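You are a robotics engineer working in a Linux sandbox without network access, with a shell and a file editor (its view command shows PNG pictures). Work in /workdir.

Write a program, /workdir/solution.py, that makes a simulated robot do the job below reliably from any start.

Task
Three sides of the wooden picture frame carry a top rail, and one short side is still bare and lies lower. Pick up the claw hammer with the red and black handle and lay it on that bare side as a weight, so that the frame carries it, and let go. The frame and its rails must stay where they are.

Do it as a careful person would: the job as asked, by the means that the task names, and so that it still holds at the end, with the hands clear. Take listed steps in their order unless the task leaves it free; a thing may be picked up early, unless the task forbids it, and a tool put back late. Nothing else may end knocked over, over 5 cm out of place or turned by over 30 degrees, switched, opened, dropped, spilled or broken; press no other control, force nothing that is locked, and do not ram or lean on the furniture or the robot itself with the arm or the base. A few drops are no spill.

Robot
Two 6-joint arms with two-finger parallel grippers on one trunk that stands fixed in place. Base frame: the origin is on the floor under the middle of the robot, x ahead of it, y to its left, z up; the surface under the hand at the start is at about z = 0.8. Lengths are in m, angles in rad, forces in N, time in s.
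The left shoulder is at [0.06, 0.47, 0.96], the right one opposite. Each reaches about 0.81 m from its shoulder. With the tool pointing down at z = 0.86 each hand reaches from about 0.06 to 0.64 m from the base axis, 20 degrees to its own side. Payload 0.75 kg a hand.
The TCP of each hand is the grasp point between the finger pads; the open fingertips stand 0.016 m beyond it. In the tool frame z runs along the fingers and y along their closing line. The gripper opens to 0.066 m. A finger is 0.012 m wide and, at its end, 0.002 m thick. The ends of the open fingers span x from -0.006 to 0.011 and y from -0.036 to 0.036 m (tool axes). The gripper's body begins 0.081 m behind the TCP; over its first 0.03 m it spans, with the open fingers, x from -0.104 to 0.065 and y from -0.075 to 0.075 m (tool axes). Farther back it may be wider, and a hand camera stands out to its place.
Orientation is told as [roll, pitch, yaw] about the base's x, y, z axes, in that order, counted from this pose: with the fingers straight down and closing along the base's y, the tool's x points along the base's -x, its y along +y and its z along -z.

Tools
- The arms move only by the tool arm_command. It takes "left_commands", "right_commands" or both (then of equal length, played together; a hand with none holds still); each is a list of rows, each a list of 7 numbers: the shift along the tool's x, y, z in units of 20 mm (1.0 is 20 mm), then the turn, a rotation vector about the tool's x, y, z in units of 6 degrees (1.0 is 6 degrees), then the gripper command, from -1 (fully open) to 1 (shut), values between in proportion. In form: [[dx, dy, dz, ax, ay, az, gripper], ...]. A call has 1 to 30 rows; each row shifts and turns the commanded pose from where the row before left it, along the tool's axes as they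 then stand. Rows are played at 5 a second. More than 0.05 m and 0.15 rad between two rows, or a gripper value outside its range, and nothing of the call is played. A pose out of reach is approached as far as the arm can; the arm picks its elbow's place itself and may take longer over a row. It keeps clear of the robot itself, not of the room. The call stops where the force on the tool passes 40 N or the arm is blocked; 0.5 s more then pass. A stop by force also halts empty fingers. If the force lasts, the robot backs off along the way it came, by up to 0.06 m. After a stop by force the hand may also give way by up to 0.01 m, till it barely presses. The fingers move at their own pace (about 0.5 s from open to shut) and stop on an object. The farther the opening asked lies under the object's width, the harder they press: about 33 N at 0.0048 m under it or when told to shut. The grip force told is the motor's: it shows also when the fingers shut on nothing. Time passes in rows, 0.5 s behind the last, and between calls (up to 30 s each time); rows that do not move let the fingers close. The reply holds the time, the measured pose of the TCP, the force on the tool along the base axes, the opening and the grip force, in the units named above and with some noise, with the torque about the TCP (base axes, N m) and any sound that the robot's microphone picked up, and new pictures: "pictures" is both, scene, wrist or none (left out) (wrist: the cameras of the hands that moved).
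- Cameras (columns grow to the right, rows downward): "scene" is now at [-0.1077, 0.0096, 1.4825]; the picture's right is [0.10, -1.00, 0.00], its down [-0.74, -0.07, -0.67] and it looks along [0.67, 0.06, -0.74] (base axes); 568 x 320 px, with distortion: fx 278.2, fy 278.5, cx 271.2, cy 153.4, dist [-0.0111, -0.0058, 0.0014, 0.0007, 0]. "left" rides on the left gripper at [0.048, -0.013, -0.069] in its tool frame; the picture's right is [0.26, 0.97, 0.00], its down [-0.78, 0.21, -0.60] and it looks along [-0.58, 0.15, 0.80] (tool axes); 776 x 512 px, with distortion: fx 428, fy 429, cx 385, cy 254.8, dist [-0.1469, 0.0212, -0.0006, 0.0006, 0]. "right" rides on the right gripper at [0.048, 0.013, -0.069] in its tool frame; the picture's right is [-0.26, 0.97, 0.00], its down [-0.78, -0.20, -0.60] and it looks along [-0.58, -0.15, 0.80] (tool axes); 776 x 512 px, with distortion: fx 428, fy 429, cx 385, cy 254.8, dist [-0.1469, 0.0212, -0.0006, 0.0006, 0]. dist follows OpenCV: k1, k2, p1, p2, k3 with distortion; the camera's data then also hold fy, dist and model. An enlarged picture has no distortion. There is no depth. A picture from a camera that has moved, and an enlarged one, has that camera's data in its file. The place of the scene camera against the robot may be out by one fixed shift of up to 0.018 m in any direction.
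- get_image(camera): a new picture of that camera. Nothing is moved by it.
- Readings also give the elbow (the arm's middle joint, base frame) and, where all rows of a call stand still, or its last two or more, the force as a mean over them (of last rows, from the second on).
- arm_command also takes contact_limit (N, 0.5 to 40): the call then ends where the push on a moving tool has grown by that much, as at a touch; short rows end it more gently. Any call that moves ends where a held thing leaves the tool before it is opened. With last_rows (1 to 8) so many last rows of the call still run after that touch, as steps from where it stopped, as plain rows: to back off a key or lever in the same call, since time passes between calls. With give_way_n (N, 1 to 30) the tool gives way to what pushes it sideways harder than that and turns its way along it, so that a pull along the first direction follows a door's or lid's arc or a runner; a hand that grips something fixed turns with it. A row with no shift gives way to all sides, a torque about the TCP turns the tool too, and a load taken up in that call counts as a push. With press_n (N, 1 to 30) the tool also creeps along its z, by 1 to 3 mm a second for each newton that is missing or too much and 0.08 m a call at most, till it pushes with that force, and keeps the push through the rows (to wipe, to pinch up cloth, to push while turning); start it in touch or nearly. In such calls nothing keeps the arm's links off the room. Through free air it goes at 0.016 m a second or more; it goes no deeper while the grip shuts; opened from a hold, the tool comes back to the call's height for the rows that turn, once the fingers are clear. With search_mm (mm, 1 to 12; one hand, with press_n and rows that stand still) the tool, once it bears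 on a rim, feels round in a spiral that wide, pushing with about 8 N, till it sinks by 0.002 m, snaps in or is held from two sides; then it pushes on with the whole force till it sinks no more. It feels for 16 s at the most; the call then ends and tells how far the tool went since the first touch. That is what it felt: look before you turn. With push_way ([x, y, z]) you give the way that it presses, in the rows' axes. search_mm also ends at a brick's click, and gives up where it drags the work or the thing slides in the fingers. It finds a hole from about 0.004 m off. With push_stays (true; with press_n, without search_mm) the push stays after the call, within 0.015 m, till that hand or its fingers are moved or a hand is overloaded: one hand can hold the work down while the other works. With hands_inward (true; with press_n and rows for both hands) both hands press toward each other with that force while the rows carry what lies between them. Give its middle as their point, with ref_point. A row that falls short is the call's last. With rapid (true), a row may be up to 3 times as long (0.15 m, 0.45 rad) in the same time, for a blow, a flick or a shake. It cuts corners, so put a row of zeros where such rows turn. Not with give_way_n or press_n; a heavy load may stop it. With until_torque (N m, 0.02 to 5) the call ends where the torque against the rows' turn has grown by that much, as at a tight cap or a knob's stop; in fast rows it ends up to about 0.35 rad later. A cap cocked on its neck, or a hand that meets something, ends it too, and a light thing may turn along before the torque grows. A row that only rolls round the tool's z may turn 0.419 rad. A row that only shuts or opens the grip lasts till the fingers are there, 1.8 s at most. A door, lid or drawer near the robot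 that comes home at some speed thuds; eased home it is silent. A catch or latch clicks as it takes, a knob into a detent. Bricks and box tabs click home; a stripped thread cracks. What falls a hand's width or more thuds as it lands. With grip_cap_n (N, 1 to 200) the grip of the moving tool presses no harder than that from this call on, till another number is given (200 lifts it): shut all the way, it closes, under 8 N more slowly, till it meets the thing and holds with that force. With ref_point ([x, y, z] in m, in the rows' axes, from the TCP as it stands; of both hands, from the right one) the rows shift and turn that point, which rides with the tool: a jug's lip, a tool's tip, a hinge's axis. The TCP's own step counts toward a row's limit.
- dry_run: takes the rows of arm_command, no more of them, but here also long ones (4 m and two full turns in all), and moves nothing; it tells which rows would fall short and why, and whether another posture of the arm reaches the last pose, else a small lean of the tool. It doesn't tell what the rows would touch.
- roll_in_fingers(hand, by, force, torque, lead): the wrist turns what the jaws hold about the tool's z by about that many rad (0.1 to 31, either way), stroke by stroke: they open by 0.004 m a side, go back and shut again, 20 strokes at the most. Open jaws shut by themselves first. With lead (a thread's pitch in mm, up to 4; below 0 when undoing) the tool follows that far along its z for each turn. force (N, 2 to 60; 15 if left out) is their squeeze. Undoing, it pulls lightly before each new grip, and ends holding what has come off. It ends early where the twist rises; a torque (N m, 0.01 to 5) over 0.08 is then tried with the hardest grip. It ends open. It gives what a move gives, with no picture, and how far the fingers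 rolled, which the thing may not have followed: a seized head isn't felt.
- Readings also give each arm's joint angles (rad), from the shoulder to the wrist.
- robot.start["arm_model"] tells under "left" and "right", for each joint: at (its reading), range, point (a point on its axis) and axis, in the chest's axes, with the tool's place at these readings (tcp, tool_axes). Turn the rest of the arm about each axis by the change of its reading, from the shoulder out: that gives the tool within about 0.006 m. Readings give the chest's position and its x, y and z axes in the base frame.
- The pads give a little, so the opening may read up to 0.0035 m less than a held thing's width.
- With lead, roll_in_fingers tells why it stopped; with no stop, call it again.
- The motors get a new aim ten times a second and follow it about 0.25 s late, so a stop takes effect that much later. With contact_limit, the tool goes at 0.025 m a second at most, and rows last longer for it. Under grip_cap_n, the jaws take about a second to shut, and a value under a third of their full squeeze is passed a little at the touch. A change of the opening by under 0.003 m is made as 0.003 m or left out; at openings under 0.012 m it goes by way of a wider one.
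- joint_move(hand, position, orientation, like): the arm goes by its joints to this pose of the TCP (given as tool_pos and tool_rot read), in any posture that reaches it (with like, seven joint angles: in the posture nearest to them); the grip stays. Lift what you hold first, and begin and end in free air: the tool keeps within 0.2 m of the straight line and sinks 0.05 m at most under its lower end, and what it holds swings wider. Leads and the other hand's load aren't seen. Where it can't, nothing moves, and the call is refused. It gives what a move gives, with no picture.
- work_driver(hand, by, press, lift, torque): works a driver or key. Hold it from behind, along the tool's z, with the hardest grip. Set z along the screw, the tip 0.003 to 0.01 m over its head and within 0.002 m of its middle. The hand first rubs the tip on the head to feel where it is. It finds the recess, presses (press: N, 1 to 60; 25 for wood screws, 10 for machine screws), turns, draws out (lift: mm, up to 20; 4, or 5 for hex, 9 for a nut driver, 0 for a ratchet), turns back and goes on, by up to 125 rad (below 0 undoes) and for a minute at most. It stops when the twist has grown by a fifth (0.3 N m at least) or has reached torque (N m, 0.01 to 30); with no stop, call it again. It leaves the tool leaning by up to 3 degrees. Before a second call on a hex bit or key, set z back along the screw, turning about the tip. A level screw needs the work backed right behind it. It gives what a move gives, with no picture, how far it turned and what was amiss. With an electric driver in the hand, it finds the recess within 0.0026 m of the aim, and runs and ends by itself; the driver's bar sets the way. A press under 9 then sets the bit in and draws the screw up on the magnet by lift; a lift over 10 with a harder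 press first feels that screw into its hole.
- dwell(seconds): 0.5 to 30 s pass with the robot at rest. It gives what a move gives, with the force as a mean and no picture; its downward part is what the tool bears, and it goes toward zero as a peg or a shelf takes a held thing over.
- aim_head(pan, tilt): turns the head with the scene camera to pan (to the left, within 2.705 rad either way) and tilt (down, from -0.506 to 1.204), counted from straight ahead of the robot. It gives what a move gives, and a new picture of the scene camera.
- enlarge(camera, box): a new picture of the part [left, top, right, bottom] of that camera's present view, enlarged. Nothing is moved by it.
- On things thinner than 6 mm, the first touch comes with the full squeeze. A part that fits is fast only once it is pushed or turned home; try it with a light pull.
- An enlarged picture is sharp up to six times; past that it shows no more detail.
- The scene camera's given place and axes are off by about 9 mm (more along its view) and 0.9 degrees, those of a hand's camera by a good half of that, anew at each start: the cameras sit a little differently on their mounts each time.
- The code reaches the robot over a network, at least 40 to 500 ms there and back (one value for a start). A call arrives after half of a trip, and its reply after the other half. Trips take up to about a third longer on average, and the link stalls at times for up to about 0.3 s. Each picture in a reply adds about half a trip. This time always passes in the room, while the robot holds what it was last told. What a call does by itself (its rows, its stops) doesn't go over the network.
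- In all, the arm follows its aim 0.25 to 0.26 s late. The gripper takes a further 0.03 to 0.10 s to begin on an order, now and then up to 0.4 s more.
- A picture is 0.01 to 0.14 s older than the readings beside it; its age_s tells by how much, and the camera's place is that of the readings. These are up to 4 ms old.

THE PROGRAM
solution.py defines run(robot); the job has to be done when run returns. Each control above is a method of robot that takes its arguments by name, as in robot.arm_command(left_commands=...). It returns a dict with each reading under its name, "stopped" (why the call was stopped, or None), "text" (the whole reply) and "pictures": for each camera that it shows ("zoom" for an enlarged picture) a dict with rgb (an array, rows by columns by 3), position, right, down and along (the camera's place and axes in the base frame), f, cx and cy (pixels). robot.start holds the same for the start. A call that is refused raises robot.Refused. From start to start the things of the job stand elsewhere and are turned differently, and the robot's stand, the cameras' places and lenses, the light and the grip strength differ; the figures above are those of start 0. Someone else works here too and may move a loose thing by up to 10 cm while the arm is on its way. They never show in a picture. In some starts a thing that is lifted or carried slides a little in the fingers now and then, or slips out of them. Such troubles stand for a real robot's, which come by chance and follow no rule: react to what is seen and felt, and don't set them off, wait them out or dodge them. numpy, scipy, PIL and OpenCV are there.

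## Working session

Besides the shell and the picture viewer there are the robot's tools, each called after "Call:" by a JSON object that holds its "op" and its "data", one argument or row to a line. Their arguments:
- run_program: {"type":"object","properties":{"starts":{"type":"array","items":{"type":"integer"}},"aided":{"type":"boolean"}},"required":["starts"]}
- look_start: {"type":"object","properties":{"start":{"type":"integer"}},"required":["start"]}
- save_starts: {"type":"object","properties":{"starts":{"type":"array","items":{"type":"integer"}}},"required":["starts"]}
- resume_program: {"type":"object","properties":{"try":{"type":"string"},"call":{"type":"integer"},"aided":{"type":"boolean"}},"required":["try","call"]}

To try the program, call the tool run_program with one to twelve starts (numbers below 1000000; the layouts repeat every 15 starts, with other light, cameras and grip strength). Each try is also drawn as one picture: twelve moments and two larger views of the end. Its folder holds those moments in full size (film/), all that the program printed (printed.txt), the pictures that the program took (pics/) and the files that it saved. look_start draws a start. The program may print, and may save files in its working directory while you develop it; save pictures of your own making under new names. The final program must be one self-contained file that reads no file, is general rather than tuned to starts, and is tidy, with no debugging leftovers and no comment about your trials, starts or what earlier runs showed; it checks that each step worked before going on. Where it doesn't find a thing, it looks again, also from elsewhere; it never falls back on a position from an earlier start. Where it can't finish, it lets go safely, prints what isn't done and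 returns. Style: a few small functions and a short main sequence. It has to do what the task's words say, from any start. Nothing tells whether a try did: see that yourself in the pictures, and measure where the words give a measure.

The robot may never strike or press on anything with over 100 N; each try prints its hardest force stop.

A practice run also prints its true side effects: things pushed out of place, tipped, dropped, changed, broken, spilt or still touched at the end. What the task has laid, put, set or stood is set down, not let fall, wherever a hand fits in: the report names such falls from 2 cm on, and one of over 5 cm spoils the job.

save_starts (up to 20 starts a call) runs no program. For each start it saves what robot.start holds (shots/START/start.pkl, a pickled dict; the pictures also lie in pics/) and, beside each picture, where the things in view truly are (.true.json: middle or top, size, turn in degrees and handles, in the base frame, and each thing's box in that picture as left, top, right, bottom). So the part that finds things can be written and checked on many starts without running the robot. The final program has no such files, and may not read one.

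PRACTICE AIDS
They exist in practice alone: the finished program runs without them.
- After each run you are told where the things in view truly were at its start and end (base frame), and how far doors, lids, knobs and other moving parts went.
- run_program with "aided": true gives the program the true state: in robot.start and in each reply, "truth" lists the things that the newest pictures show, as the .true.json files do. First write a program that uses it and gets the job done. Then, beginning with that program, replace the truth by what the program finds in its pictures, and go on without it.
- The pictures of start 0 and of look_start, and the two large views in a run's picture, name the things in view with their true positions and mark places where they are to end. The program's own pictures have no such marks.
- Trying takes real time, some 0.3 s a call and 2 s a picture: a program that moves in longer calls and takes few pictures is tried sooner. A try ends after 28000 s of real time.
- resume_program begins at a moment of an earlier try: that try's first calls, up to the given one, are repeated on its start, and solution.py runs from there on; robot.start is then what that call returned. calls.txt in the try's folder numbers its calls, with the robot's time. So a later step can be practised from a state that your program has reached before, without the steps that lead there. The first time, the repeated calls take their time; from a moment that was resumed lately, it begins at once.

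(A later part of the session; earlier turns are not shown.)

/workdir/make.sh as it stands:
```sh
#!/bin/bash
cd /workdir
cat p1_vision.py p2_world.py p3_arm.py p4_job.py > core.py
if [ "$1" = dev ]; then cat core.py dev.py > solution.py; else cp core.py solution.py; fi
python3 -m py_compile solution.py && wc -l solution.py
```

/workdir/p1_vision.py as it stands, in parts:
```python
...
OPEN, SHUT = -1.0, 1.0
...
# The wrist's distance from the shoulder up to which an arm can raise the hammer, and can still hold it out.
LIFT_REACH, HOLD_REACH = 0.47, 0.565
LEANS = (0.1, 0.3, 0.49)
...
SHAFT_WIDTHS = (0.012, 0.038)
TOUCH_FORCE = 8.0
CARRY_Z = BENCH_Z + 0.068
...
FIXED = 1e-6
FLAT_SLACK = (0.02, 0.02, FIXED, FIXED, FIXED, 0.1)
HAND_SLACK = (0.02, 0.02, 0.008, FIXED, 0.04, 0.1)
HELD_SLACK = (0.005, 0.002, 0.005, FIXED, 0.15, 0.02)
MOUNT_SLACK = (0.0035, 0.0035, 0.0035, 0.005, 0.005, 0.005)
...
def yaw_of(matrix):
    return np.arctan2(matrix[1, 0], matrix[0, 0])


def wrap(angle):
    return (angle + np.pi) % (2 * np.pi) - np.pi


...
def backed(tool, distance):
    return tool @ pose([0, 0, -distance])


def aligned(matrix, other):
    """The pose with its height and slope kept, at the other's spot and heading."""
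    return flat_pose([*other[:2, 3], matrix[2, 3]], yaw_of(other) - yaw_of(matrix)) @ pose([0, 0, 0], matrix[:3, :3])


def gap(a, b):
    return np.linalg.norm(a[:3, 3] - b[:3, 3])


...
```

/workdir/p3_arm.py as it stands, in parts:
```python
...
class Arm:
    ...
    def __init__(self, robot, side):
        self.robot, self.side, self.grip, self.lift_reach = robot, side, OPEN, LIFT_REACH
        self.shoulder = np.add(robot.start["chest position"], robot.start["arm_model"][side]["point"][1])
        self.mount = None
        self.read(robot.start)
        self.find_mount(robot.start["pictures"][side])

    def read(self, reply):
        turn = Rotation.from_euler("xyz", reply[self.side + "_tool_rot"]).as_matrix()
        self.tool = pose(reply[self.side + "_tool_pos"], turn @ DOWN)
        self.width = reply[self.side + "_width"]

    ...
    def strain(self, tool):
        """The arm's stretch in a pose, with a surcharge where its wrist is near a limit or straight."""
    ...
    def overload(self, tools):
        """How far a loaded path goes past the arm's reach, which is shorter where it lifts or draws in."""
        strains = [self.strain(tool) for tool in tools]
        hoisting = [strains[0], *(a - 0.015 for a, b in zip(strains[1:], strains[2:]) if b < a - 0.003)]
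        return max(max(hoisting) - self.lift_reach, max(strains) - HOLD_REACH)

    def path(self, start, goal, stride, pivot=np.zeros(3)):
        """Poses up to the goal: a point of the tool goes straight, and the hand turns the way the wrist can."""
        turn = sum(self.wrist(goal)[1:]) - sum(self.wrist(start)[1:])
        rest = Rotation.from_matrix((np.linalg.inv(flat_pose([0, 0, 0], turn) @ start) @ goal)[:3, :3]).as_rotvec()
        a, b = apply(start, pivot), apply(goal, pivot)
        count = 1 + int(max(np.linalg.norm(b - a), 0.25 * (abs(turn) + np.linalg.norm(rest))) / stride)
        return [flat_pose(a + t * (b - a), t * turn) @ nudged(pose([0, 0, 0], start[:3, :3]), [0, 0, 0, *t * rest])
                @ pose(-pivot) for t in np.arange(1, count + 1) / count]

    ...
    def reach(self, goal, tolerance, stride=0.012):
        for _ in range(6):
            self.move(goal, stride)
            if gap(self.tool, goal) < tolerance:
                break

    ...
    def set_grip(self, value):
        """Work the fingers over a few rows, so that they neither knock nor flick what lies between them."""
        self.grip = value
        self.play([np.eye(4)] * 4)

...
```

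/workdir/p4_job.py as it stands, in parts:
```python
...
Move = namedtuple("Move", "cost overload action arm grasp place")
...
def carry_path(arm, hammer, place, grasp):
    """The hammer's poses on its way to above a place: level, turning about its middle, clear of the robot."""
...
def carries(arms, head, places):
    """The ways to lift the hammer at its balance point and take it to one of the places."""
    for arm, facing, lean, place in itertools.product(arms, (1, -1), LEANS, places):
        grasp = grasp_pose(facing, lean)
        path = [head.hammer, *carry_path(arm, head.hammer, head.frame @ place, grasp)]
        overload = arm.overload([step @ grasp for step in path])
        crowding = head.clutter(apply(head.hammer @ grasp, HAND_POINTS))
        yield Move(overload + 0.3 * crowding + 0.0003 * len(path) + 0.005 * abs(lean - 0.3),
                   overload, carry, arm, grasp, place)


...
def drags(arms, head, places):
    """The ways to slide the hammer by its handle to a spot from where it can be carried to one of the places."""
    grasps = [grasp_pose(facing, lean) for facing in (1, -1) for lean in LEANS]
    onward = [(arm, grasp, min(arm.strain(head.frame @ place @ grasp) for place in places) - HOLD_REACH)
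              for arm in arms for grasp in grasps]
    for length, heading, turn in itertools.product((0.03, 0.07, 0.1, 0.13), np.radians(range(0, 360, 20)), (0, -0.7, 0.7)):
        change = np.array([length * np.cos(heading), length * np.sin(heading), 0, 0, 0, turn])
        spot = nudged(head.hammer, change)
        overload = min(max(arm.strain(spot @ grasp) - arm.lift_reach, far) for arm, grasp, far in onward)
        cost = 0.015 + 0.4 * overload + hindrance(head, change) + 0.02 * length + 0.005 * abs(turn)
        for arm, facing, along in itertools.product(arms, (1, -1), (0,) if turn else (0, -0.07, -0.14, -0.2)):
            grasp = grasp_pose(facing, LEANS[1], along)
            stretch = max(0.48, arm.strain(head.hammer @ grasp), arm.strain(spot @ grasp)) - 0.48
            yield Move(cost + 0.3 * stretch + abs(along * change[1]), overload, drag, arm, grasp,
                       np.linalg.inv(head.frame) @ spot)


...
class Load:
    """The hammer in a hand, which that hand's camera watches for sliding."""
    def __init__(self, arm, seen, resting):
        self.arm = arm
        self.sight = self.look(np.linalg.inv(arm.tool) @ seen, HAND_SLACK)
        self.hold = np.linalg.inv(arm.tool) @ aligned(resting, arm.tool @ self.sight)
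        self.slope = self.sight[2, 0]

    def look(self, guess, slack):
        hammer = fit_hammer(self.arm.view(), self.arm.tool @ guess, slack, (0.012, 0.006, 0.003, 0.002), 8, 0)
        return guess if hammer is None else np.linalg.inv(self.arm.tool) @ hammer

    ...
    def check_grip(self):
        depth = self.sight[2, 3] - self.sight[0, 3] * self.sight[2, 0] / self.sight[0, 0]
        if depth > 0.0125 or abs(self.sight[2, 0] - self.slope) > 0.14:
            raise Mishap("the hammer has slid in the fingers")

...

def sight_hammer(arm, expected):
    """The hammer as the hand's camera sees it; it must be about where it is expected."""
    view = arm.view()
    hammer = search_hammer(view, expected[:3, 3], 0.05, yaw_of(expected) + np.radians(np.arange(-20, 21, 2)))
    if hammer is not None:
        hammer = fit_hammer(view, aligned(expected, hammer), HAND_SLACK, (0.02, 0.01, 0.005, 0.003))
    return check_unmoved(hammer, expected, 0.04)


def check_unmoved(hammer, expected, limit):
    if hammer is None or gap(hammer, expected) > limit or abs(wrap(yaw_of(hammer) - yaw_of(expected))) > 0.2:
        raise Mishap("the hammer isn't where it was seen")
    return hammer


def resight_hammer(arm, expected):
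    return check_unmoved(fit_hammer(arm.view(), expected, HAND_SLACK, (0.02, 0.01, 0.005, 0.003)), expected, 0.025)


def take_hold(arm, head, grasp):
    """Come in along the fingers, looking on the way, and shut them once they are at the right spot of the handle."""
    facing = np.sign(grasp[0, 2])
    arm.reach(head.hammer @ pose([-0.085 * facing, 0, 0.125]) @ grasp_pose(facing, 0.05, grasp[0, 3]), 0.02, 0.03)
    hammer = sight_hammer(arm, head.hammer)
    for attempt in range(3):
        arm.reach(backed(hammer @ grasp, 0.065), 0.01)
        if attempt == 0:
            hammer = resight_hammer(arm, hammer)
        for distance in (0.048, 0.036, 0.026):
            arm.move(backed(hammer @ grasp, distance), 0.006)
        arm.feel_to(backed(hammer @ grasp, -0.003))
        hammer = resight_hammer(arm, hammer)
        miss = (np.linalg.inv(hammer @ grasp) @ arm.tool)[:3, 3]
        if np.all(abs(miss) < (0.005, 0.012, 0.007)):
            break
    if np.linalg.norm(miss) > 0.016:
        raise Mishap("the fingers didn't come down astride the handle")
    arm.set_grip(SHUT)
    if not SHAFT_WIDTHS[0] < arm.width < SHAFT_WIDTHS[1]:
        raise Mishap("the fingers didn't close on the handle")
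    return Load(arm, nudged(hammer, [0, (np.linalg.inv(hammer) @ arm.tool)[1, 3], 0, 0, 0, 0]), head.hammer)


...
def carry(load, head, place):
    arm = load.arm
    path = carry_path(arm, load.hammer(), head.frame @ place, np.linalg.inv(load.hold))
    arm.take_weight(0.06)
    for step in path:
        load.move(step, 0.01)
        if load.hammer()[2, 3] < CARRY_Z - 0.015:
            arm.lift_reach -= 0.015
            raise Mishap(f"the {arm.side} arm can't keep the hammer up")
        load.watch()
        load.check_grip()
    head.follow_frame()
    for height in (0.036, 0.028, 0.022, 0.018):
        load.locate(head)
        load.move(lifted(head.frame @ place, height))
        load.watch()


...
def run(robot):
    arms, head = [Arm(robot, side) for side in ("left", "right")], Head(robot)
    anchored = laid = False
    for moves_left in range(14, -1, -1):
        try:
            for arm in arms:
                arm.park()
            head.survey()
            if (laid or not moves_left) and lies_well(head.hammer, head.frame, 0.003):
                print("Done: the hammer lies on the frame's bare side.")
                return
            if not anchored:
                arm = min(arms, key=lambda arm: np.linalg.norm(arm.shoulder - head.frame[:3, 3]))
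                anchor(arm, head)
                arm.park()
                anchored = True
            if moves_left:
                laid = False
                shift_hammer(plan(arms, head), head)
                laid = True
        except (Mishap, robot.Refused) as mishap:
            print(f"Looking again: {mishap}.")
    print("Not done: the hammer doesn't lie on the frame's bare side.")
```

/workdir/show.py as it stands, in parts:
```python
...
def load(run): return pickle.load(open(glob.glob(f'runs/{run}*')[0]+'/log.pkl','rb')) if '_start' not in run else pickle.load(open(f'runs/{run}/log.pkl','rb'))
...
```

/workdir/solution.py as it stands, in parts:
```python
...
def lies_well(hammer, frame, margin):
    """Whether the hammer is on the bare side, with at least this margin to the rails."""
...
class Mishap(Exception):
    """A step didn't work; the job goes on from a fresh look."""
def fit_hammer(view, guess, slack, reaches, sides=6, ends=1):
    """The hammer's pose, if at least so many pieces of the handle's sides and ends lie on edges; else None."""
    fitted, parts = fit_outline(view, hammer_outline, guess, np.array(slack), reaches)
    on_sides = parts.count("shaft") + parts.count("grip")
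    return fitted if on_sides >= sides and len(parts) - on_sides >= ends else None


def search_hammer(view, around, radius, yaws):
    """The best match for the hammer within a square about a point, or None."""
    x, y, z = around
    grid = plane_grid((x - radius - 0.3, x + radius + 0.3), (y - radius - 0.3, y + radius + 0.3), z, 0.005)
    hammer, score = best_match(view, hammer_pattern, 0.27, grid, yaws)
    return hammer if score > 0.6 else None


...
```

```bash
cd /workdir; python3 - <<'E'
def sub(f,a,b):
    s=open(f).read(); assert s.count(a)==1,(f,a,s.count(a)); open(f,'w').write(s.replace(a,b))
sub('p1_vision.py','0.47, 0.565','0.47, 0.557')
sub('p1_vision.py','TOUCH_FORCE = 8.0','TOUCH_FORCE = 10.0')
sub('p1_vision.py','HAND_SLACK = (0.02, 0.02, 0.008, FIXED, 0.04, 0.1)\n','FAR_SLACK = (0.02, 0.02, 0.012, FIXED, 0.15, 0.1)\nNEAR_SLACK = (0.02, 0.02, 0.008, FIXED, 0.04, 0.1)\n')
sub('p3_arm.py','''        self.robot, self.side, self.grip, self.lift_reach = robot, side, OPEN, LIFT_REACH
''','''        self.robot, self.side, self.grip, self.attempts = robot, side, OPEN, []
''')
sub('p3_arm.py','max(hoisting) - self.lift_reach','max(hoisting) - LIFT_REACH')
sub('p3_arm.py','''    def path(self, start''','''    def handicap(self, facing, hammer):
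        """A surcharge on a way of grasping that has left the hammer where it was."""
        return 0.01 * sum(facing == way and gap(hammer, spot) < 0.02 for way, spot in self.attempts)

    def path(self, start''')
s=open('p4_job.py').read()
s=s.replace('arm.overload([step @ grasp for step in path])','arm.overload([step @ grasp for step in path]) + arm.handicap(facing, head.hammer)')
s=s.replace('arm.strain(spot @ grasp) - arm.lift_reach','arm.strain(spot @ grasp) - LIFT_REACH')
s=s.replace('''            yield Move(cost + 0.3 * stretch + abs(along * change[1]), overload, drag, arm, grasp,
                       np.linalg.inv(head.frame) @ spot)''','''            effort = 0.3 * stretch + abs(along * change[1]) + arm.handicap(facing, head.hammer)
            yield Move(cost + effort, overload, drag, arm, grasp, np.linalg.inv(head.frame) @ spot)''')
s=s.replace('''            arm.lift_reach -= 0.015
''','')
s=s.replace('''        self.sight = self.look(np.linalg.inv(arm.tool) @ seen, HAND_SLACK)
        self.hold = np.linalg.inv(arm.tool) @ aligned(resting, arm.tool @ self.sight)
        self.slope = self.sight[2, 0]
''','''        self.first = self.sight = self.look(np.linalg.inv(arm.tool) @ seen, NEAR_SLACK)
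        agreed = abs(seen[2, 0] - resting[2, 0]) < 0.07
        self.hold = np.linalg.inv(arm.tool) @ aligned(resting, arm.tool @ self.sight) if agreed else self.sight
''')
s=s.replace('''        depth = self.sight[2, 3] - self.sight[0, 3] * self.sight[2, 0] / self.sight[0, 0]
        if depth > 0.0125 or abs(self.sight[2, 0] - self.slope) > 0.14:
''','''        """Give up before the handle slides off the fingertips or swings down."""
        before, depth = (sight[2, 3] - sight[0, 3] * sight[2, 0] / sight[0, 0] for sight in (self.first, self.sight))
        if depth > max(0.0125, before + 0.002) or abs(self.sight[2, 0] - self.first[2, 0]) > 0.14:
''')
a=s.index('def sight_hammer'); b=s.index('def take_hold')
s=s[:a]+'''def sight_hammer(arm, expected):
    """The hammer as the hand's camera sees it from above; it must be about where it is expected."""
    view = arm.view()
    hammer = search_hammer(view, expected[:3, 3], 0.05, yaw_of(expected) + np.radians(np.arange(-24, 25, 2)))
    if hammer is not None:
        hammer = fit_hammer(view, hammer, FAR_SLACK, (0.03, 0.02, 0.01, 0.005, 0.003))
    return check_unmoved(hammer, expected, 0.04)


def resight_hammer(arm, expected):
    return check_unmoved(fit_hammer(arm.view(), expected, NEAR_SLACK, (0.02, 0.01, 0.005, 0.003)), expected, 0.025)


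def check_unmoved(hammer, expected, limit):
    if hammer is None or gap(hammer, expected) > limit or abs(wrap(yaw_of(hammer) - yaw_of(expected))) > 8 * limit:
        raise Mishap("the hammer isn't where it was seen")
    return hammer


'''+s[b:]
s=s.replace('''    facing = np.sign(grasp[0, 2])
    arm.reach(head''','''    facing = np.sign(grasp[0, 2])
    arm.attempts.append((facing, head.hammer))
    arm.reach(head''')
s=s.replace('backed(hammer @ grasp, -0.003)','backed(hammer @ grasp, -0.006)')
s=s.replace('(0.005, 0.012, 0.007)','(0.005, 0.012, 0.009)')
s=s.replace('if np.linalg.norm(miss) > 0.016:','if np.any(abs(miss) > (0.009, 0.015, 0.0105)):')
s=s.replace('lies_well(head.hammer, head.frame, 0.003)','lies_well(head.hammer, head.frame, 0.005)')
s=s.replace('range(14, -1, -1)','range(24, -1, -1)')
open('p4_job.py','w').write(s)
E
cat > exp2.py <<'E'

# forced trouble: the first two carries end early, by a set-down or by opened fingers
_rng = None
_check = Load.check_grip
_carry = carry
_state = dict(n=0, k=99, left=2)
def carry(load, head, place):
    global _rng
    if _rng is None: _rng = np.random.default_rng(int(abs(load.arm.robot.start['pictures']['scene']['rgb'].astype(int).sum())) + 1)
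    n = len(carry_path(load.arm, load.hammer(), head.frame @ place, np.linalg.inv(load.hold)))
    _state.update(n=0, k=int(_rng.integers(max(1, n - 6), n + 1)) if _state['left'] else 99)
    _carry(load, head, place)
def _cg(self):
    _check(self); _state['n'] += 1
    if _state['n'] == _state['k']:
        _state['left'] -= 1
        if _rng.random() < 0.5:
            self.arm.set_grip(0.0); self.arm.set_grip(OPEN); raise Mishap('FORCED drop at step %d' % _state['k'])
        raise Mishap('FORCED set-down at step %d' % _state['k'])
Load.check_grip = _cg
E
./make.sh dev; cat exp2.py >> solution.py
```

```text
888 solution.py
```

Call:
{"op": "run_program", "data": {
  "starts": [7,10,11,12,13,14,8,0],
  "aided": true
}}

```text
start 7: the program ran to its end; ended at 350 s after 228 calls; force stops 0; side effects: none; picture: runs/015_start7/film.png
truly, at the start (base frame, m): claw hammer middle [0.477, -0.231, 0.813], turned -82.0 degrees; frame front side top [0.271, 0.216, 0.813], turned -92.0 degrees; sheet sander switch middle [0.531, -0.563, 0.969], slid to 0.0 (shut 0.0, open 0.01); front paper clamp middle [0.581, -0.46, 0.819], turned to -0.0 degrees (shut 0.0, open 70.0); sheet sander middle [0.525, -0.57, 0.883], turned 52.0 degrees; long mitred rail middle [0.513, 0.015, 0.819], turned -2.0 degrees; rear paper clamp middle [0.47, -0.603, 0.819], turned to -0.0 degrees (shut 0.0, open 70.0); pliers middle [0.285, -0.57, 0.808], turned -52.0 degrees; picture frame middle [0.526, 0.205, 0.806], turned -90.0 degrees; pencil middle [0.723, -0.3, 0.804], turned -90.0 degrees
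truly, at the end (base frame, m): claw hammer middle [0.275, 0.232, 0.826], turned -80.0 degrees; frame front side top [0.272, 0.216, 0.813], turned -92.0 degrees; sheet sander switch middle [0.531, -0.563, 0.969], slid to 0.0 (shut 0.0, open 0.01); pliers middle [0.285, -0.57, 0.808], turned -52.0 degrees; knotty offcut middle [0.27, 0.555, 0.806], turned -89.0 degrees; belt sander plug middle [0.343, 0.658, 0.812], turned 162.0 degrees; rear paper clamp middle [0.47, -0.603, 0.819], turned to -0.0 degrees (shut 0.0, open 70.0); sheet sander middle [0.525, -0.57, 0.883], turned 52.0 degrees; belt sander cord middle [0.46, 0.731, 0.809]; long mitred rail middle [0.538, 0.393, 0.819], turned 177.0 degrees; black dust bag middle [0.266, 0.842, 0.819]; front paper clamp middle [0.581, -0.46, 0.819], turned to -0.0 degrees (shut 0.0, open 70.0)
truly, parts that move: sheet sander switch slides from 0 (shut) to 10 (open) mm: 0 at the start, 0 to 0 on the way, 0 at the end; front paper clamp turns from 0 (shut) to 70 (open) degrees: -0 at the start, -0 to -0 on the way, -0 at the end; rear paper clamp turns from 0 (shut) to 70 (open) degrees: -0 at the start, -0 to -0 on the way, -0 at the end
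plan carry right facing -1 lean 0.49 along 0.00 to (294 83 839 y-89.2 p0.0) strain 0.440 0.517 over -0.030
Looking again: the hammer slipped out of the fingers.
plan carry right facing -1 lean 0.49 along 0.00 to (294 84 839 y-89.3 p0.0) strain 0.445 0.517 over -0.015
Looking again: FORCED set-down at step 9.
plan carry left facing 1 lean 0.49 along -0.00 to (277 140 826 y-80.3 p-0.0) strain 0.466 0.489 over -0.004
Looking again: the hammer slipped out of the fingers.
plan carry right facing -1 lean 0.49 along 0.00 to (294 84 839 y-89.3 p-0.0) strain 0.466 0.518 over -0.004
Looking again: FORCED set-down at step 1.
plan carry left facing 1 lean 0.49 along -0.00 to (294 84 839 y-89.2 p-0.0) strain 0.463 0.440 over 0.003
plan carry left facing 1 lean 0.30 along -0.00 to (277 140 826 y-80.3 p0.0) strain 0.440 0.440 over -0.030
Done: the hammer lies on the frame's bare side.
FINAL (58 -73 13 y-78.0 p0.0) clear [46.8 18.3 53.6 16.2  9.9 22.7 44. ] TRUE (287 143 826 y-80.0 p0.0) tilt 1 z[0.811, 0.841]

start 10: the program ran to its end; ended at 377 s after 231 calls; force stops 0; side effects: none; picture: runs/015_start10/film.png
truly, at the start (base frame, m): claw hammer middle [0.475, -0.124, 0.813], turned -3.0 degrees; frame front side top [0.271, 0.216, 0.813], turned -92.0 degrees; long mitred rail middle [0.513, 0.015, 0.819], turned -2.0 degrees; picture frame middle [0.526, 0.205, 0.806], turned -90.0 degrees; long mitred rail middle [0.538, 0.393, 0.819], turned 177.0 degrees
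truly, at the end (base frame, m): claw hammer middle [0.262, 0.194, 0.826], turned 76.0 degrees; frame front side top [0.271, 0.216, 0.813], turned -92.0 degrees; sheet sander switch middle [0.531, -0.563, 0.969], slid to 0.0 (shut 0.0, open 0.01); pliers middle [0.284, -0.57, 0.808], turned -52.0 degrees; knotty offcut middle [0.27, 0.555, 0.806], turned -89.0 degrees; belt sander plug middle [0.343, 0.657, 0.812], turned 162.0 degrees; rear paper clamp middle [0.469, -0.603, 0.819], turned to -0.0 degrees (shut 0.0, open 70.0); sheet sander middle [0.525, -0.57, 0.883], turned 52.0 degrees; belt sander cord middle [0.46, 0.731, 0.809]; black dust bag middle [0.266, 0.842, 0.819]; long mitred rail middle [0.538, 0.393, 0.819], turned 177.0 degrees; front paper clamp middle [0.581, -0.46, 0.819], turned to -0.0 degrees (shut 0.0, open 70.0)
truly, parts that move: sheet sander switch slides from 0 (shut) to 10 (open) mm: 0 at the start, 0 to 0 on the way, 0 at the end; rear paper clamp turns from 0 (shut) to 70 (open) degrees: -0 at the start, -0 to -0 on the way, -0 at the end; front paper clamp turns from 0 (shut) to 70 (open) degrees: -0 at the start, -0 to -0 on the way, -0 at the end
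plan drag right facing 1 lean 0.30 along -0.14 to (473 -163 813 y-3.1 p-0.0) strain 0.466 0.440 over -0.024
plan carry right facing 1 lean 0.49 along -0.00 to (279 81 834 y82.5 p0.0) strain 0.450 0.502 over -0.020
Looking again: FORCED set-down at step 3.
plan carry right facing 1 lean 0.49 along -0.00 to (279 81 834 y82.5 p0.0) strain 0.470 0.502 over -0.000
Looking again: the hammer slipped out of the fingers.
plan carry right facing 1 lean 0.49 along -0.00 to (279 81 834 y82.5 p0.0) strain 0.470 0.502 over 0.010
Looking again: FORCED set-down at step 2.
plan carry right facing 1 lean 0.49 along -0.00 to (279 81 834 y82.5 p0.0) strain 0.467 0.502 over -0.003
plan carry left facing -1 lean 0.30 along 0.00 to (291 284 826 y75.5 p0.0) strain 0.440 0.440 over -0.030
Done: the hammer lies on the frame's bare side.
FINAL (54 65 13 y78.0 p0.0) clear [15.6 44.1 77.2 30.8 17.6 23.8 31.9] TRUE (287 280 826 y76.0 p0.0) tilt 1 z[0.811, 0.841]

start 11: the program ran to its end; ended at 336 s after 244 calls; force stops 0; side effects: none; picture: runs/015_start11/film.png
truly, at the start (base frame, m): claw hammer middle [0.513, -0.171, 0.813], turned 6.0 degrees; frame front side top [0.271, 0.216, 0.813], turned -92.0 degrees; sheet sander switch middle [0.531, -0.563, 0.969], slid to 0.0 (shut 0.0, open 0.01); rear paper clamp middle [0.469, -0.603, 0.819], turned to -0.0 degrees (shut 0.0, open 70.0); pliers middle [0.284, -0.57, 0.808], turned -52.0 degrees; long mitred rail middle [0.513, 0.015, 0.819], turned -2.0 degrees; picture frame middle [0.526, 0.205, 0.806], turned -90.0 degrees; sheet sander middle [0.525, -0.57, 0.883], turned 52.0 degrees; long mitred rail middle [0.538, 0.393, 0.819], turned 177.0 degrees; front paper clamp middle [0.581, -0.46, 0.819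], turned to -0.0 degrees (shut 0.0, open 70.0)
truly, at the end (base frame, m): claw hammer middle [0.261, 0.194, 0.826], turned 76.0 degrees; frame front side top [0.271, 0.215, 0.813], turned -92.0 degrees; sheet sander switch middle [0.531, -0.563, 0.969], slid to 0.0 (shut 0.0, open 0.01); pliers middle [0.284, -0.57, 0.808], turned -52.0 degrees; knotty offcut middle [0.27, 0.555, 0.806], turned -89.0 degrees; belt sander plug middle [0.343, 0.657, 0.812], turned 162.0 degrees; rear paper clamp middle [0.469, -0.603, 0.819], turned to -0.0 degrees (shut 0.0, open 70.0); sheet sander middle [0.525, -0.57, 0.883], turned 52.0 degrees; belt sander cord middle [0.46, 0.731, 0.809]; black dust bag middle [0.266, 0.842, 0.819]; long mitred rail middle [0.538, 0.393, 0.819], turned 177.0 degrees; front paper clamp middle [0.581, -0.46, 0.819], turned to -0.0 degrees (shut 0.0, open 70.0)
truly, parts that move: sheet sander switch slides from 0 (shut) to 10 (open) mm: 0 at the start, 0 to 0 on the way, 0 at the end; rear paper clamp turns from 0 (shut) to 70 (open) degrees: -0 at the start, -0 to -0 on the way, -0 at the end; front paper clamp turns from 0 (shut) to 70 (open) degrees: -0 at the start, -0 to -0 on the way, -0 at the end
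plan drag right facing 1 lean 0.30 along -0.14 to (476 -183 813 y6.5 p-0.0) strain 0.447 0.440 over -0.030
plan carry right facing 1 lean 0.49 along -0.00 to (275 77 834 y82.9 p0.0) strain 0.440 0.497 over -0.030
Looking again: FORCED drop at step 7.
plan carry right facing 1 lean 0.49 along -0.00 to (275 77 834 y82.9 p0.0) strain 0.463 0.498 over -0.007
Looking again: FORCED drop at step 1.
plan carry right facing 1 lean 0.49 along -0.00 to (275 77 834 y82.9 p0.0) strain 0.462 0.498 over 0.002
Looking again: the fingers didn't come down astride the handle.
plan carry right facing 1 lean 0.49 along -0.00 to (275 77 834 y82.9 p0.0) strain 0.463 0.498 over 0.013
plan carry left facing -1 lean 0.30 along 0.00 to (286 280 826 y75.9 p0.0) strain 0.440 0.440 over -0.030
Done: the hammer lies on the frame's bare side.
FINAL (53 66 13 y78.0 p0.0) clear [17.  45.5 77.3 30.9 16.6 22.9 31. ] TRUE (286 280 826 y76.0 p0.0) tilt 1 z[0.811, 0.841]

start 12: the program ran to its end; ended at 207 s after 155 calls; force stops 0; side effects: none; picture: runs/015_start12/film.png
truly, at the start (base frame, m): claw hammer middle [0.448, -0.161, 0.813], turned 4.0 degrees; frame front side top [0.271, 0.216, 0.813], turned -92.0 degrees; picture frame middle [0.526, 0.205, 0.806], turned -90.0 degrees; long mitred rail middle [0.513, 0.015, 0.819], turned -2.0 degrees; long mitred rail middle [0.538, 0.393, 0.819], turned 177.0 degrees; short mitred rail middle [0.781, 0.194, 0.832], turned -90.0 degrees
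truly, at the end (base frame, m): claw hammer middle [0.262, 0.196, 0.826], turned 77.0 degrees; frame front side top [0.271, 0.216, 0.813], turned -92.0 degrees; sheet sander switch middle [0.531, -0.563, 0.969], slid to 0.0 (shut 0.0, open 0.01); pliers middle [0.285, -0.57, 0.808], turned -52.0 degrees; knotty offcut middle [0.27, 0.555, 0.806], turned -89.0 degrees; belt sander plug middle [0.343, 0.658, 0.812], turned 162.0 degrees; rear paper clamp middle [0.47, -0.603, 0.819], turned to -0.0 degrees (shut 0.0, open 70.0); sheet sander middle [0.525, -0.57, 0.883], turned 52.0 degrees; belt sander cord middle [0.46, 0.731, 0.809]; black dust bag middle [0.266, 0.842, 0.819]; long mitred rail middle [0.538, 0.393, 0.819], turned 177.0 degrees; front paper clamp middle [0.581, -0.46, 0.819], turned to -0.0 degrees (shut 0.0, open 70.0)
truly, parts that move: sheet sander switch slides from 0 (shut) to 10 (open) mm: 0 at the start, 0 to 0 on the way, 0 at the end; rear paper clamp turns from 0 (shut) to 70 (open) degrees: -0 at the start, -0 to -0 on the way, -0 at the end; front paper clamp turns from 0 (shut) to 70 (open) degrees: -0 at the start, -0 to -0 on the way, -0 at the end
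plan drag right facing 1 lean 0.30 along -0.07 to (470 -187 813 y4.0 p0.0) strain 0.459 0.440 over -0.030
plan carry right facing 1 lean 0.49 along -0.00 to (271 83 834 y82.3 p0.0) strain 0.440 0.501 over -0.030
Looking again: FORCED set-down at step 9.
plan carry left facing -1 lean 0.30 along 0.00 to (284 285 826 y75.3 p0.0) strain 0.440 0.440 over -0.030
Looking again: FORCED set-down at step 2.
plan carry left facing -1 lean 0.30 along 0.00 to (284 286 826 y75.3 p0.0) strain 0.440 0.440 over -0.030
Done: the hammer lies on the frame's bare side.
FINAL (52 67 13 y79.0 p0.0) clear [14.9 43.1 78.1 31.4 15.  20.7 28.1] TRUE (286 283 826 y77.0 p0.0) tilt 1 z[0.811, 0.841]

start 13: the program ran to its end; ended at 182 s after 118 calls; force stops 0; side effects: none; picture: runs/015_start13/film.png
truly, at the start (base frame, m): claw hammer middle [0.479, -0.292, 0.813], turned -91.0 degrees; frame front side top [0.271, 0.166, 0.813], turned -92.0 degrees; long mitred rail middle [0.513, -0.035, 0.819], turned -2.0 degrees; picture frame middle [0.526, 0.155, 0.806], turned -90.0 degrees; sheet sander switch middle [0.531, -0.613, 0.969], slid to 0.0 (shut 0.0, open 0.01); front paper clamp middle [0.581, -0.51, 0.819], turned to -0.0 degrees (shut 0.0, open 70.0); sheet sander middle [0.525, -0.62, 0.883], turned 52.0 degrees; pliers middle [0.285, -0.62, 0.808], turned -52.0 degrees; long mitred rail middle [0.538, 0.343, 0.819], turned 177.0 degrees; rear paper clamp middle [0.47, -0.653, 0.819], turned to -0.0 degrees (shut 0.0, open 70.0); pencil middle [0.723, -0.35, 0.804], turned -90.0 degrees
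truly, at the end (base frame, m): claw hammer middle [0.273, 0.182, 0.826], turned -80.0 degrees; frame front side top [0.271, 0.166, 0.813], turned -92.0 degrees; sheet sander switch middle [0.531, -0.613, 0.969], slid to 0.0 (shut 0.0, open 0.01); knotty offcut middle [0.27, 0.505, 0.806], turned -89.0 degrees; pliers middle [0.285, -0.62, 0.808], turned -52.0 degrees; belt sander plug middle [0.343, 0.608, 0.812], turned 162.0 degrees; sheet sander middle [0.525, -0.62, 0.883], turned 52.0 degrees; rear paper clamp middle [0.47, -0.653, 0.819], turned to -0.0 degrees (shut 0.0, open 70.0); belt sander cord middle [0.46, 0.681, 0.809]; black dust bag middle [0.266, 0.792, 0.819]; front paper clamp middle [0.581, -0.51, 0.819], turned to -0.0 degrees (shut 0.0, open 70.0); plain offcut middle [0.583, 0.653, 0.807], turned 176.0 degrees; long mitred rail middle [0.538, 0.343, 0.819], turned 177.0 degrees
truly, parts that move: sheet sander switch slides from 0 (shut) to 10 (open) mm: 0 at the start, 0 to 0 on the way, 0 at the end; front paper clamp turns from 0 (shut) to 70 (open) degrees: -0 at the start, -0 to -0 on the way, -0 at the end; rear paper clamp turns from 0 (shut) to 70 (open) degrees: -0 at the start, -0 to -0 on the way, -0 at the end
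plan carry right facing -1 lean 0.49 along 0.00 to (277 90 826 y-80.5 p0.0) strain 0.440 0.521 over -0.030
Looking again: FORCED set-down at step 13.
plan carry left facing 1 lean 0.30 along -0.00 to (277 90 826 y-80.5 p-0.0) strain 0.440 0.440 over -0.030
Looking again: FORCED drop at step 1.
plan carry left facing 1 lean 0.30 along -0.00 to (277 90 826 y-80.5 p-0.0) strain 0.440 0.440 over -0.020
Done: the hammer lies on the frame's bare side.
FINAL (57 -73 13 y-78.0 p0.0) clear [47.6 19.  53.6 16.1  9.9 23.4 44.6] TRUE (285 93 826 y-80.0 p0.0) tilt 1 z[0.811, 0.841]

start 14: the program ran to its end; ended at 609 s after 410 calls; force stops 0; side effects: none; picture: runs/015_start14/film.png
truly, at the start (base frame, m): claw hammer middle [0.494, -0.167, 0.813], turned -2.0 degrees; frame front side top [0.271, 0.216, 0.813], turned -92.0 degrees; picture frame middle [0.526, 0.205, 0.806], turned -90.0 degrees; long mitred rail middle [0.513, 0.015, 0.819], turned -2.0 degrees; long mitred rail middle [0.538, 0.393, 0.819], turned 177.0 degrees; front paper clamp middle [0.581, -0.46, 0.819], turned to -0.0 degrees (shut 0.0, open 70.0); pencil middle [0.722, -0.3, 0.804], turned -90.0 degrees; sheet sander middle [0.525, -0.57, 0.883], turned 52.0 degrees; pliers middle [0.284, -0.57, 0.808], turned -52.0 degrees; short mitred rail middle [0.781, 0.194, 0.832], turned -90.0 degrees
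truly, at the end (base frame, m): claw hammer middle [0.262, 0.192, 0.826], turned 75.0 degrees; frame front side top [0.271, 0.216, 0.813], turned -92.0 degrees; sheet sander switch middle [0.531, -0.563, 0.969], slid to 0.0 (shut 0.0, open 0.01); pliers middle [0.284, -0.57, 0.808], turned -52.0 degrees; knotty offcut middle [0.27, 0.555, 0.806], turned -89.0 degrees; belt sander plug middle [0.343, 0.657, 0.812], turned 162.0 degrees; rear paper clamp middle [0.469, -0.603, 0.819], turned to -0.0 degrees (shut 0.0, open 70.0); sheet sander middle [0.525, -0.57, 0.883], turned 52.0 degrees; belt sander cord middle [0.46, 0.731, 0.809]; black dust bag middle [0.266, 0.842, 0.819]; long mitred rail middle [0.538, 0.393, 0.819], turned 177.0 degrees; front paper clamp middle [0.581, -0.46, 0.819], turned to -0.0 degrees (shut 0.0, open 70.0)
truly, parts that move: front paper clamp turns from 0 (shut) to 70 (open) degrees: -0 at the start, -0 to -0 on the way, -0 at the end; rear paper clamp turns from 0 (shut) to 70 (open) degrees: -0 at the start, -0 to -0 on the way, -0 at the end; sheet sander switch slides from 0 (shut) to 10 (open) mm: 0 at the start, 0 to 0 on the way, 0 at the end
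plan drag right facing 1 lean 0.30 along -0.14 to (482 -178 813 y-1.4 p0.0) strain 0.440 0.440 over -0.030
plan carry right facing 1 lean 0.49 along -0.00 to (272 76 834 y82.6 p0.0) strain 0.444 0.495 over -0.026
Looking again: the hammer slipped out of the fingers.
plan carry right facing 1 lean 0.49 along -0.00 to (272 76 834 y82.6 p-0.0) strain 0.442 0.495 over -0.018
Looking again: FORCED set-down at step 7.
plan carry right facing 1 lean 0.49 along -0.00 to (272 76 834 y82.6 p0.0) strain 0.473 0.495 over 0.003
Looking again: the fingers didn't come down astride the handle.
plan carry left facing -1 lean 0.49 along 0.00 to (272 76 834 y82.6 p0.0) strain 0.482 0.440 over 0.012
Looking again: the fingers didn't come down astride the handle.
plan carry right facing 1 lean 0.49 along -0.00 to (272 76 834 y82.6 p0.0) strain 0.474 0.495 over 0.014
Looking again: the fingers didn't come down astride the handle.
plan carry left facing -1 lean 0.49 along 0.00 to (272 76 834 y82.6 p0.0) strain 0.481 0.440 over 0.021
Looking again: the fingers didn't come down astride the handle.
plan carry right facing 1 lean 0.49 along -0.00 to (272 76 834 y82.6 p0.0) strain 0.476 0.495 over 0.026
Looking again: the hammer slipped out of the fingers.
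plan carry left facing -1 lean 0.49 along 0.00 to (272 76 834 y82.6 p-0.0) strain 0.475 0.440 over 0.025
Looking again: the fingers didn't come down astride the handle.
plan carry right facing 1 lean 0.49 along -0.00 to (272 76 834 y82.6 p0.0) strain 0.473 0.495 over 0.033
Looking again: the fingers didn't come down astride the handle.
plan carry left facing -1 lean 0.49 along 0.00 to (272 76 834 y82.6 p0.0) strain 0.475 0.440 over 0.035
Looking again: the fingers didn't come down astride the handle.
plan carry right facing 1 lean 0.49 along -0.00 to (272 76 834 y82.7 p0.0) strain 0.474 0.495 over 0.044
Looking again: FORCED drop at step 3.
plan carry left facing -1 lean 0.30 along 0.00 to (284 279 826 y75.7 p-0.0) strain 0.440 0.440 over -0.030
Done: the hammer lies on the frame's bare side.
FINAL (55 63 13 y77.0 p0.0) clear [16.3 45.2 76.4 30.3 20.3 27.  35.8] TRUE (289 278 826 y75.0 p0.0) tilt 1 z[0.811, 0.841]

start 8: the program ran to its end; ended at 337 s after 244 calls; force stops 0; side effects: none; picture: runs/015_start8/film.png
truly, at the start (base frame, m): claw hammer middle [0.458, -0.217, 0.813], turned -81.0 degrees; frame front side top [0.271, 0.216, 0.813], turned -92.0 degrees; long mitred rail middle [0.513, 0.015, 0.819], turned -2.0 degrees; picture frame middle [0.526, 0.205, 0.806], turned -90.0 degrees; sheet sander switch middle [0.531, -0.563, 0.969], slid to 0.0 (shut 0.0, open 0.01); front paper clamp middle [0.581, -0.46, 0.819], turned to -0.0 degrees (shut 0.0, open 70.0); pliers middle [0.284, -0.57, 0.808], turned -52.0 degrees; sheet sander middle [0.525, -0.57, 0.883], turned 52.0 degrees; rear paper clamp middle [0.469, -0.603, 0.819], turned to -0.0 degrees (shut 0.0, open 70.0)
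truly, at the end (base frame, m): claw hammer middle [0.275, 0.231, 0.826], turned -82.0 degrees; frame front side top [0.271, 0.216, 0.813], turned -92.0 degrees; sheet sander switch middle [0.531, -0.563, 0.969], slid to 0.0 (shut 0.0, open 0.01); pliers middle [0.284, -0.57, 0.808], turned -52.0 degrees; knotty offcut middle [0.27, 0.555, 0.806], turned -89.0 degrees; belt sander plug middle [0.343, 0.657, 0.812], turned 162.0 degrees; rear paper clamp middle [0.469, -0.603, 0.819], turned to -0.0 degrees (shut 0.0, open 70.0); sheet sander middle [0.525, -0.57, 0.883], turned 52.0 degrees; belt sander cord middle [0.46, 0.731, 0.809]; black dust bag middle [0.266, 0.842, 0.819]; long mitred rail middle [0.538, 0.393, 0.819], turned 177.0 degrees; front paper clamp middle [0.581, -0.46, 0.819], turned to -0.0 degrees (shut 0.0, open 70.0)
truly, parts that move: sheet sander switch slides from 0 (shut) to 10 (open) mm: 0 at the start, 0 to 0 on the way, 0 at the end; front paper clamp turns from 0 (shut) to 70 (open) degrees: -0 at the start, -0 to -0 on the way, -0 at the end; rear paper clamp turns from 0 (shut) to 70 (open) degrees: -0 at the start, -0 to -0 on the way, -0 at the end
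plan carry right facing -1 lean 0.49 along 0.00 to (298 89 839 y-89.9 p0.0) strain 0.440 0.524 over -0.030
Looking again: FORCED set-down at step 9.
plan carry right facing -1 lean 0.49 along 0.00 to (299 89 839 y-89.8 p-0.0) strain 0.464 0.524 over -0.006
Looking again: FORCED drop at step 1.
plan carry right facing -1 lean 0.49 along 0.00 to (299 89 839 y-89.8 p-0.0) strain 0.465 0.524 over 0.005
Looking again: the fingers didn't come down astride the handle.
plan carry left facing 1 lean 0.49 along -0.00 to (299 89 839 y-89.8 p0.0) strain 0.478 0.440 over 0.008
plan carry left facing 1 lean 0.30 along -0.00 to (282 146 826 y-80.9 p-0.0) strain 0.440 0.440 over -0.030
Looking again: the hammer slipped out of the fingers.
plan carry left facing 1 lean 0.30 along -0.00 to (282 146 826 y-80.9 p-0.0) strain 0.440 0.440 over -0.020
Done: the hammer lies on the frame's bare side.
FINAL (56 -74 13 y-80.0 p0.0) clear [41.7 13.8 49.5 13.2  8.2 25.5 47.8] TRUE (284 141 826 y-82.0 p0.0) tilt 1 z[0.811, 0.841]

start 0: the program ran to its end; ended at 257 s after 153 calls; force stops 0; side effects: none; picture: runs/015_start0/film.png
truly, at the start (base frame, m): claw hammer middle [0.38, -0.235, 0.813], turned -144.0 degrees; frame front side top [0.321, 0.216, 0.813], turned -92.0 degrees; long mitred rail middle [0.563, 0.015, 0.819], turned -2.0 degrees; picture frame middle [0.576, 0.205, 0.806], turned -90.0 degrees; long mitred rail middle [0.588, 0.393, 0.819], turned 177.0 degrees
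truly, at the end (base frame, m): claw hammer middle [0.31, 0.194, 0.826], turned 76.0 degrees; frame front side top [0.321, 0.215, 0.813], turned -92.0 degrees; pliers middle [0.334, -0.57, 0.808], turned -52.0 degrees; knotty offcut middle [0.32, 0.555, 0.806], turned -89.0 degrees; sheet sander switch middle [0.581, -0.563, 0.969], slid to 0.0 (shut 0.0, open 0.01); belt sander plug middle [0.393, 0.657, 0.812], turned 162.0 degrees; rear paper clamp middle [0.519, -0.603, 0.819], turned to -0.0 degrees (shut 0.0, open 70.0); sheet sander middle [0.575, -0.57, 0.883], turned 52.0 degrees; black dust bag middle [0.316, 0.842, 0.819]; belt sander cord middle [0.51, 0.731, 0.809]
truly, parts that move: sheet sander switch slides from 0 (shut) to 10 (open) mm: 0 at the start, 0 to 0 on the way, 0 at the end; rear paper clamp turns from 0 (shut) to 70 (open) degrees: -0 at the start, -0 to -0 on the way, -0 at the end; front paper clamp turns from 0 (shut) to 70 (open) degrees: -0 at the start, -0 to -0 on the way, -0 at the end
plan drag right facing -1 lean 0.30 along 0.00 to (296 -317 813 y176.5 p0.0) strain 0.530 0.440 over -0.030
plan carry right facing 1 lean 0.49 along -0.00 to (321 78 834 y83.0 p0.0) strain 0.440 0.519 over -0.030
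Looking again: FORCED drop at step 10.
plan carry left facing -1 lean 0.30 along 0.00 to (332 281 826 y76.0 p-0.0) strain 0.440 0.440 over -0.030
Looking again: FORCED set-down at step 4.
plan carry left facing -1 lean 0.30 along 0.00 to (332 282 826 y76.0 p-0.0) strain 0.440 0.440 over -0.030
Done: the hammer lies on the frame's bare side.
FINAL (52 66 13 y78.0 p0.0) clear [17.7 46.2 78.  31.6 16.7 22.9 31. ] TRUE (335 280 826 y76.0 p0.0) tilt 1 z[0.811, 0.841]
```

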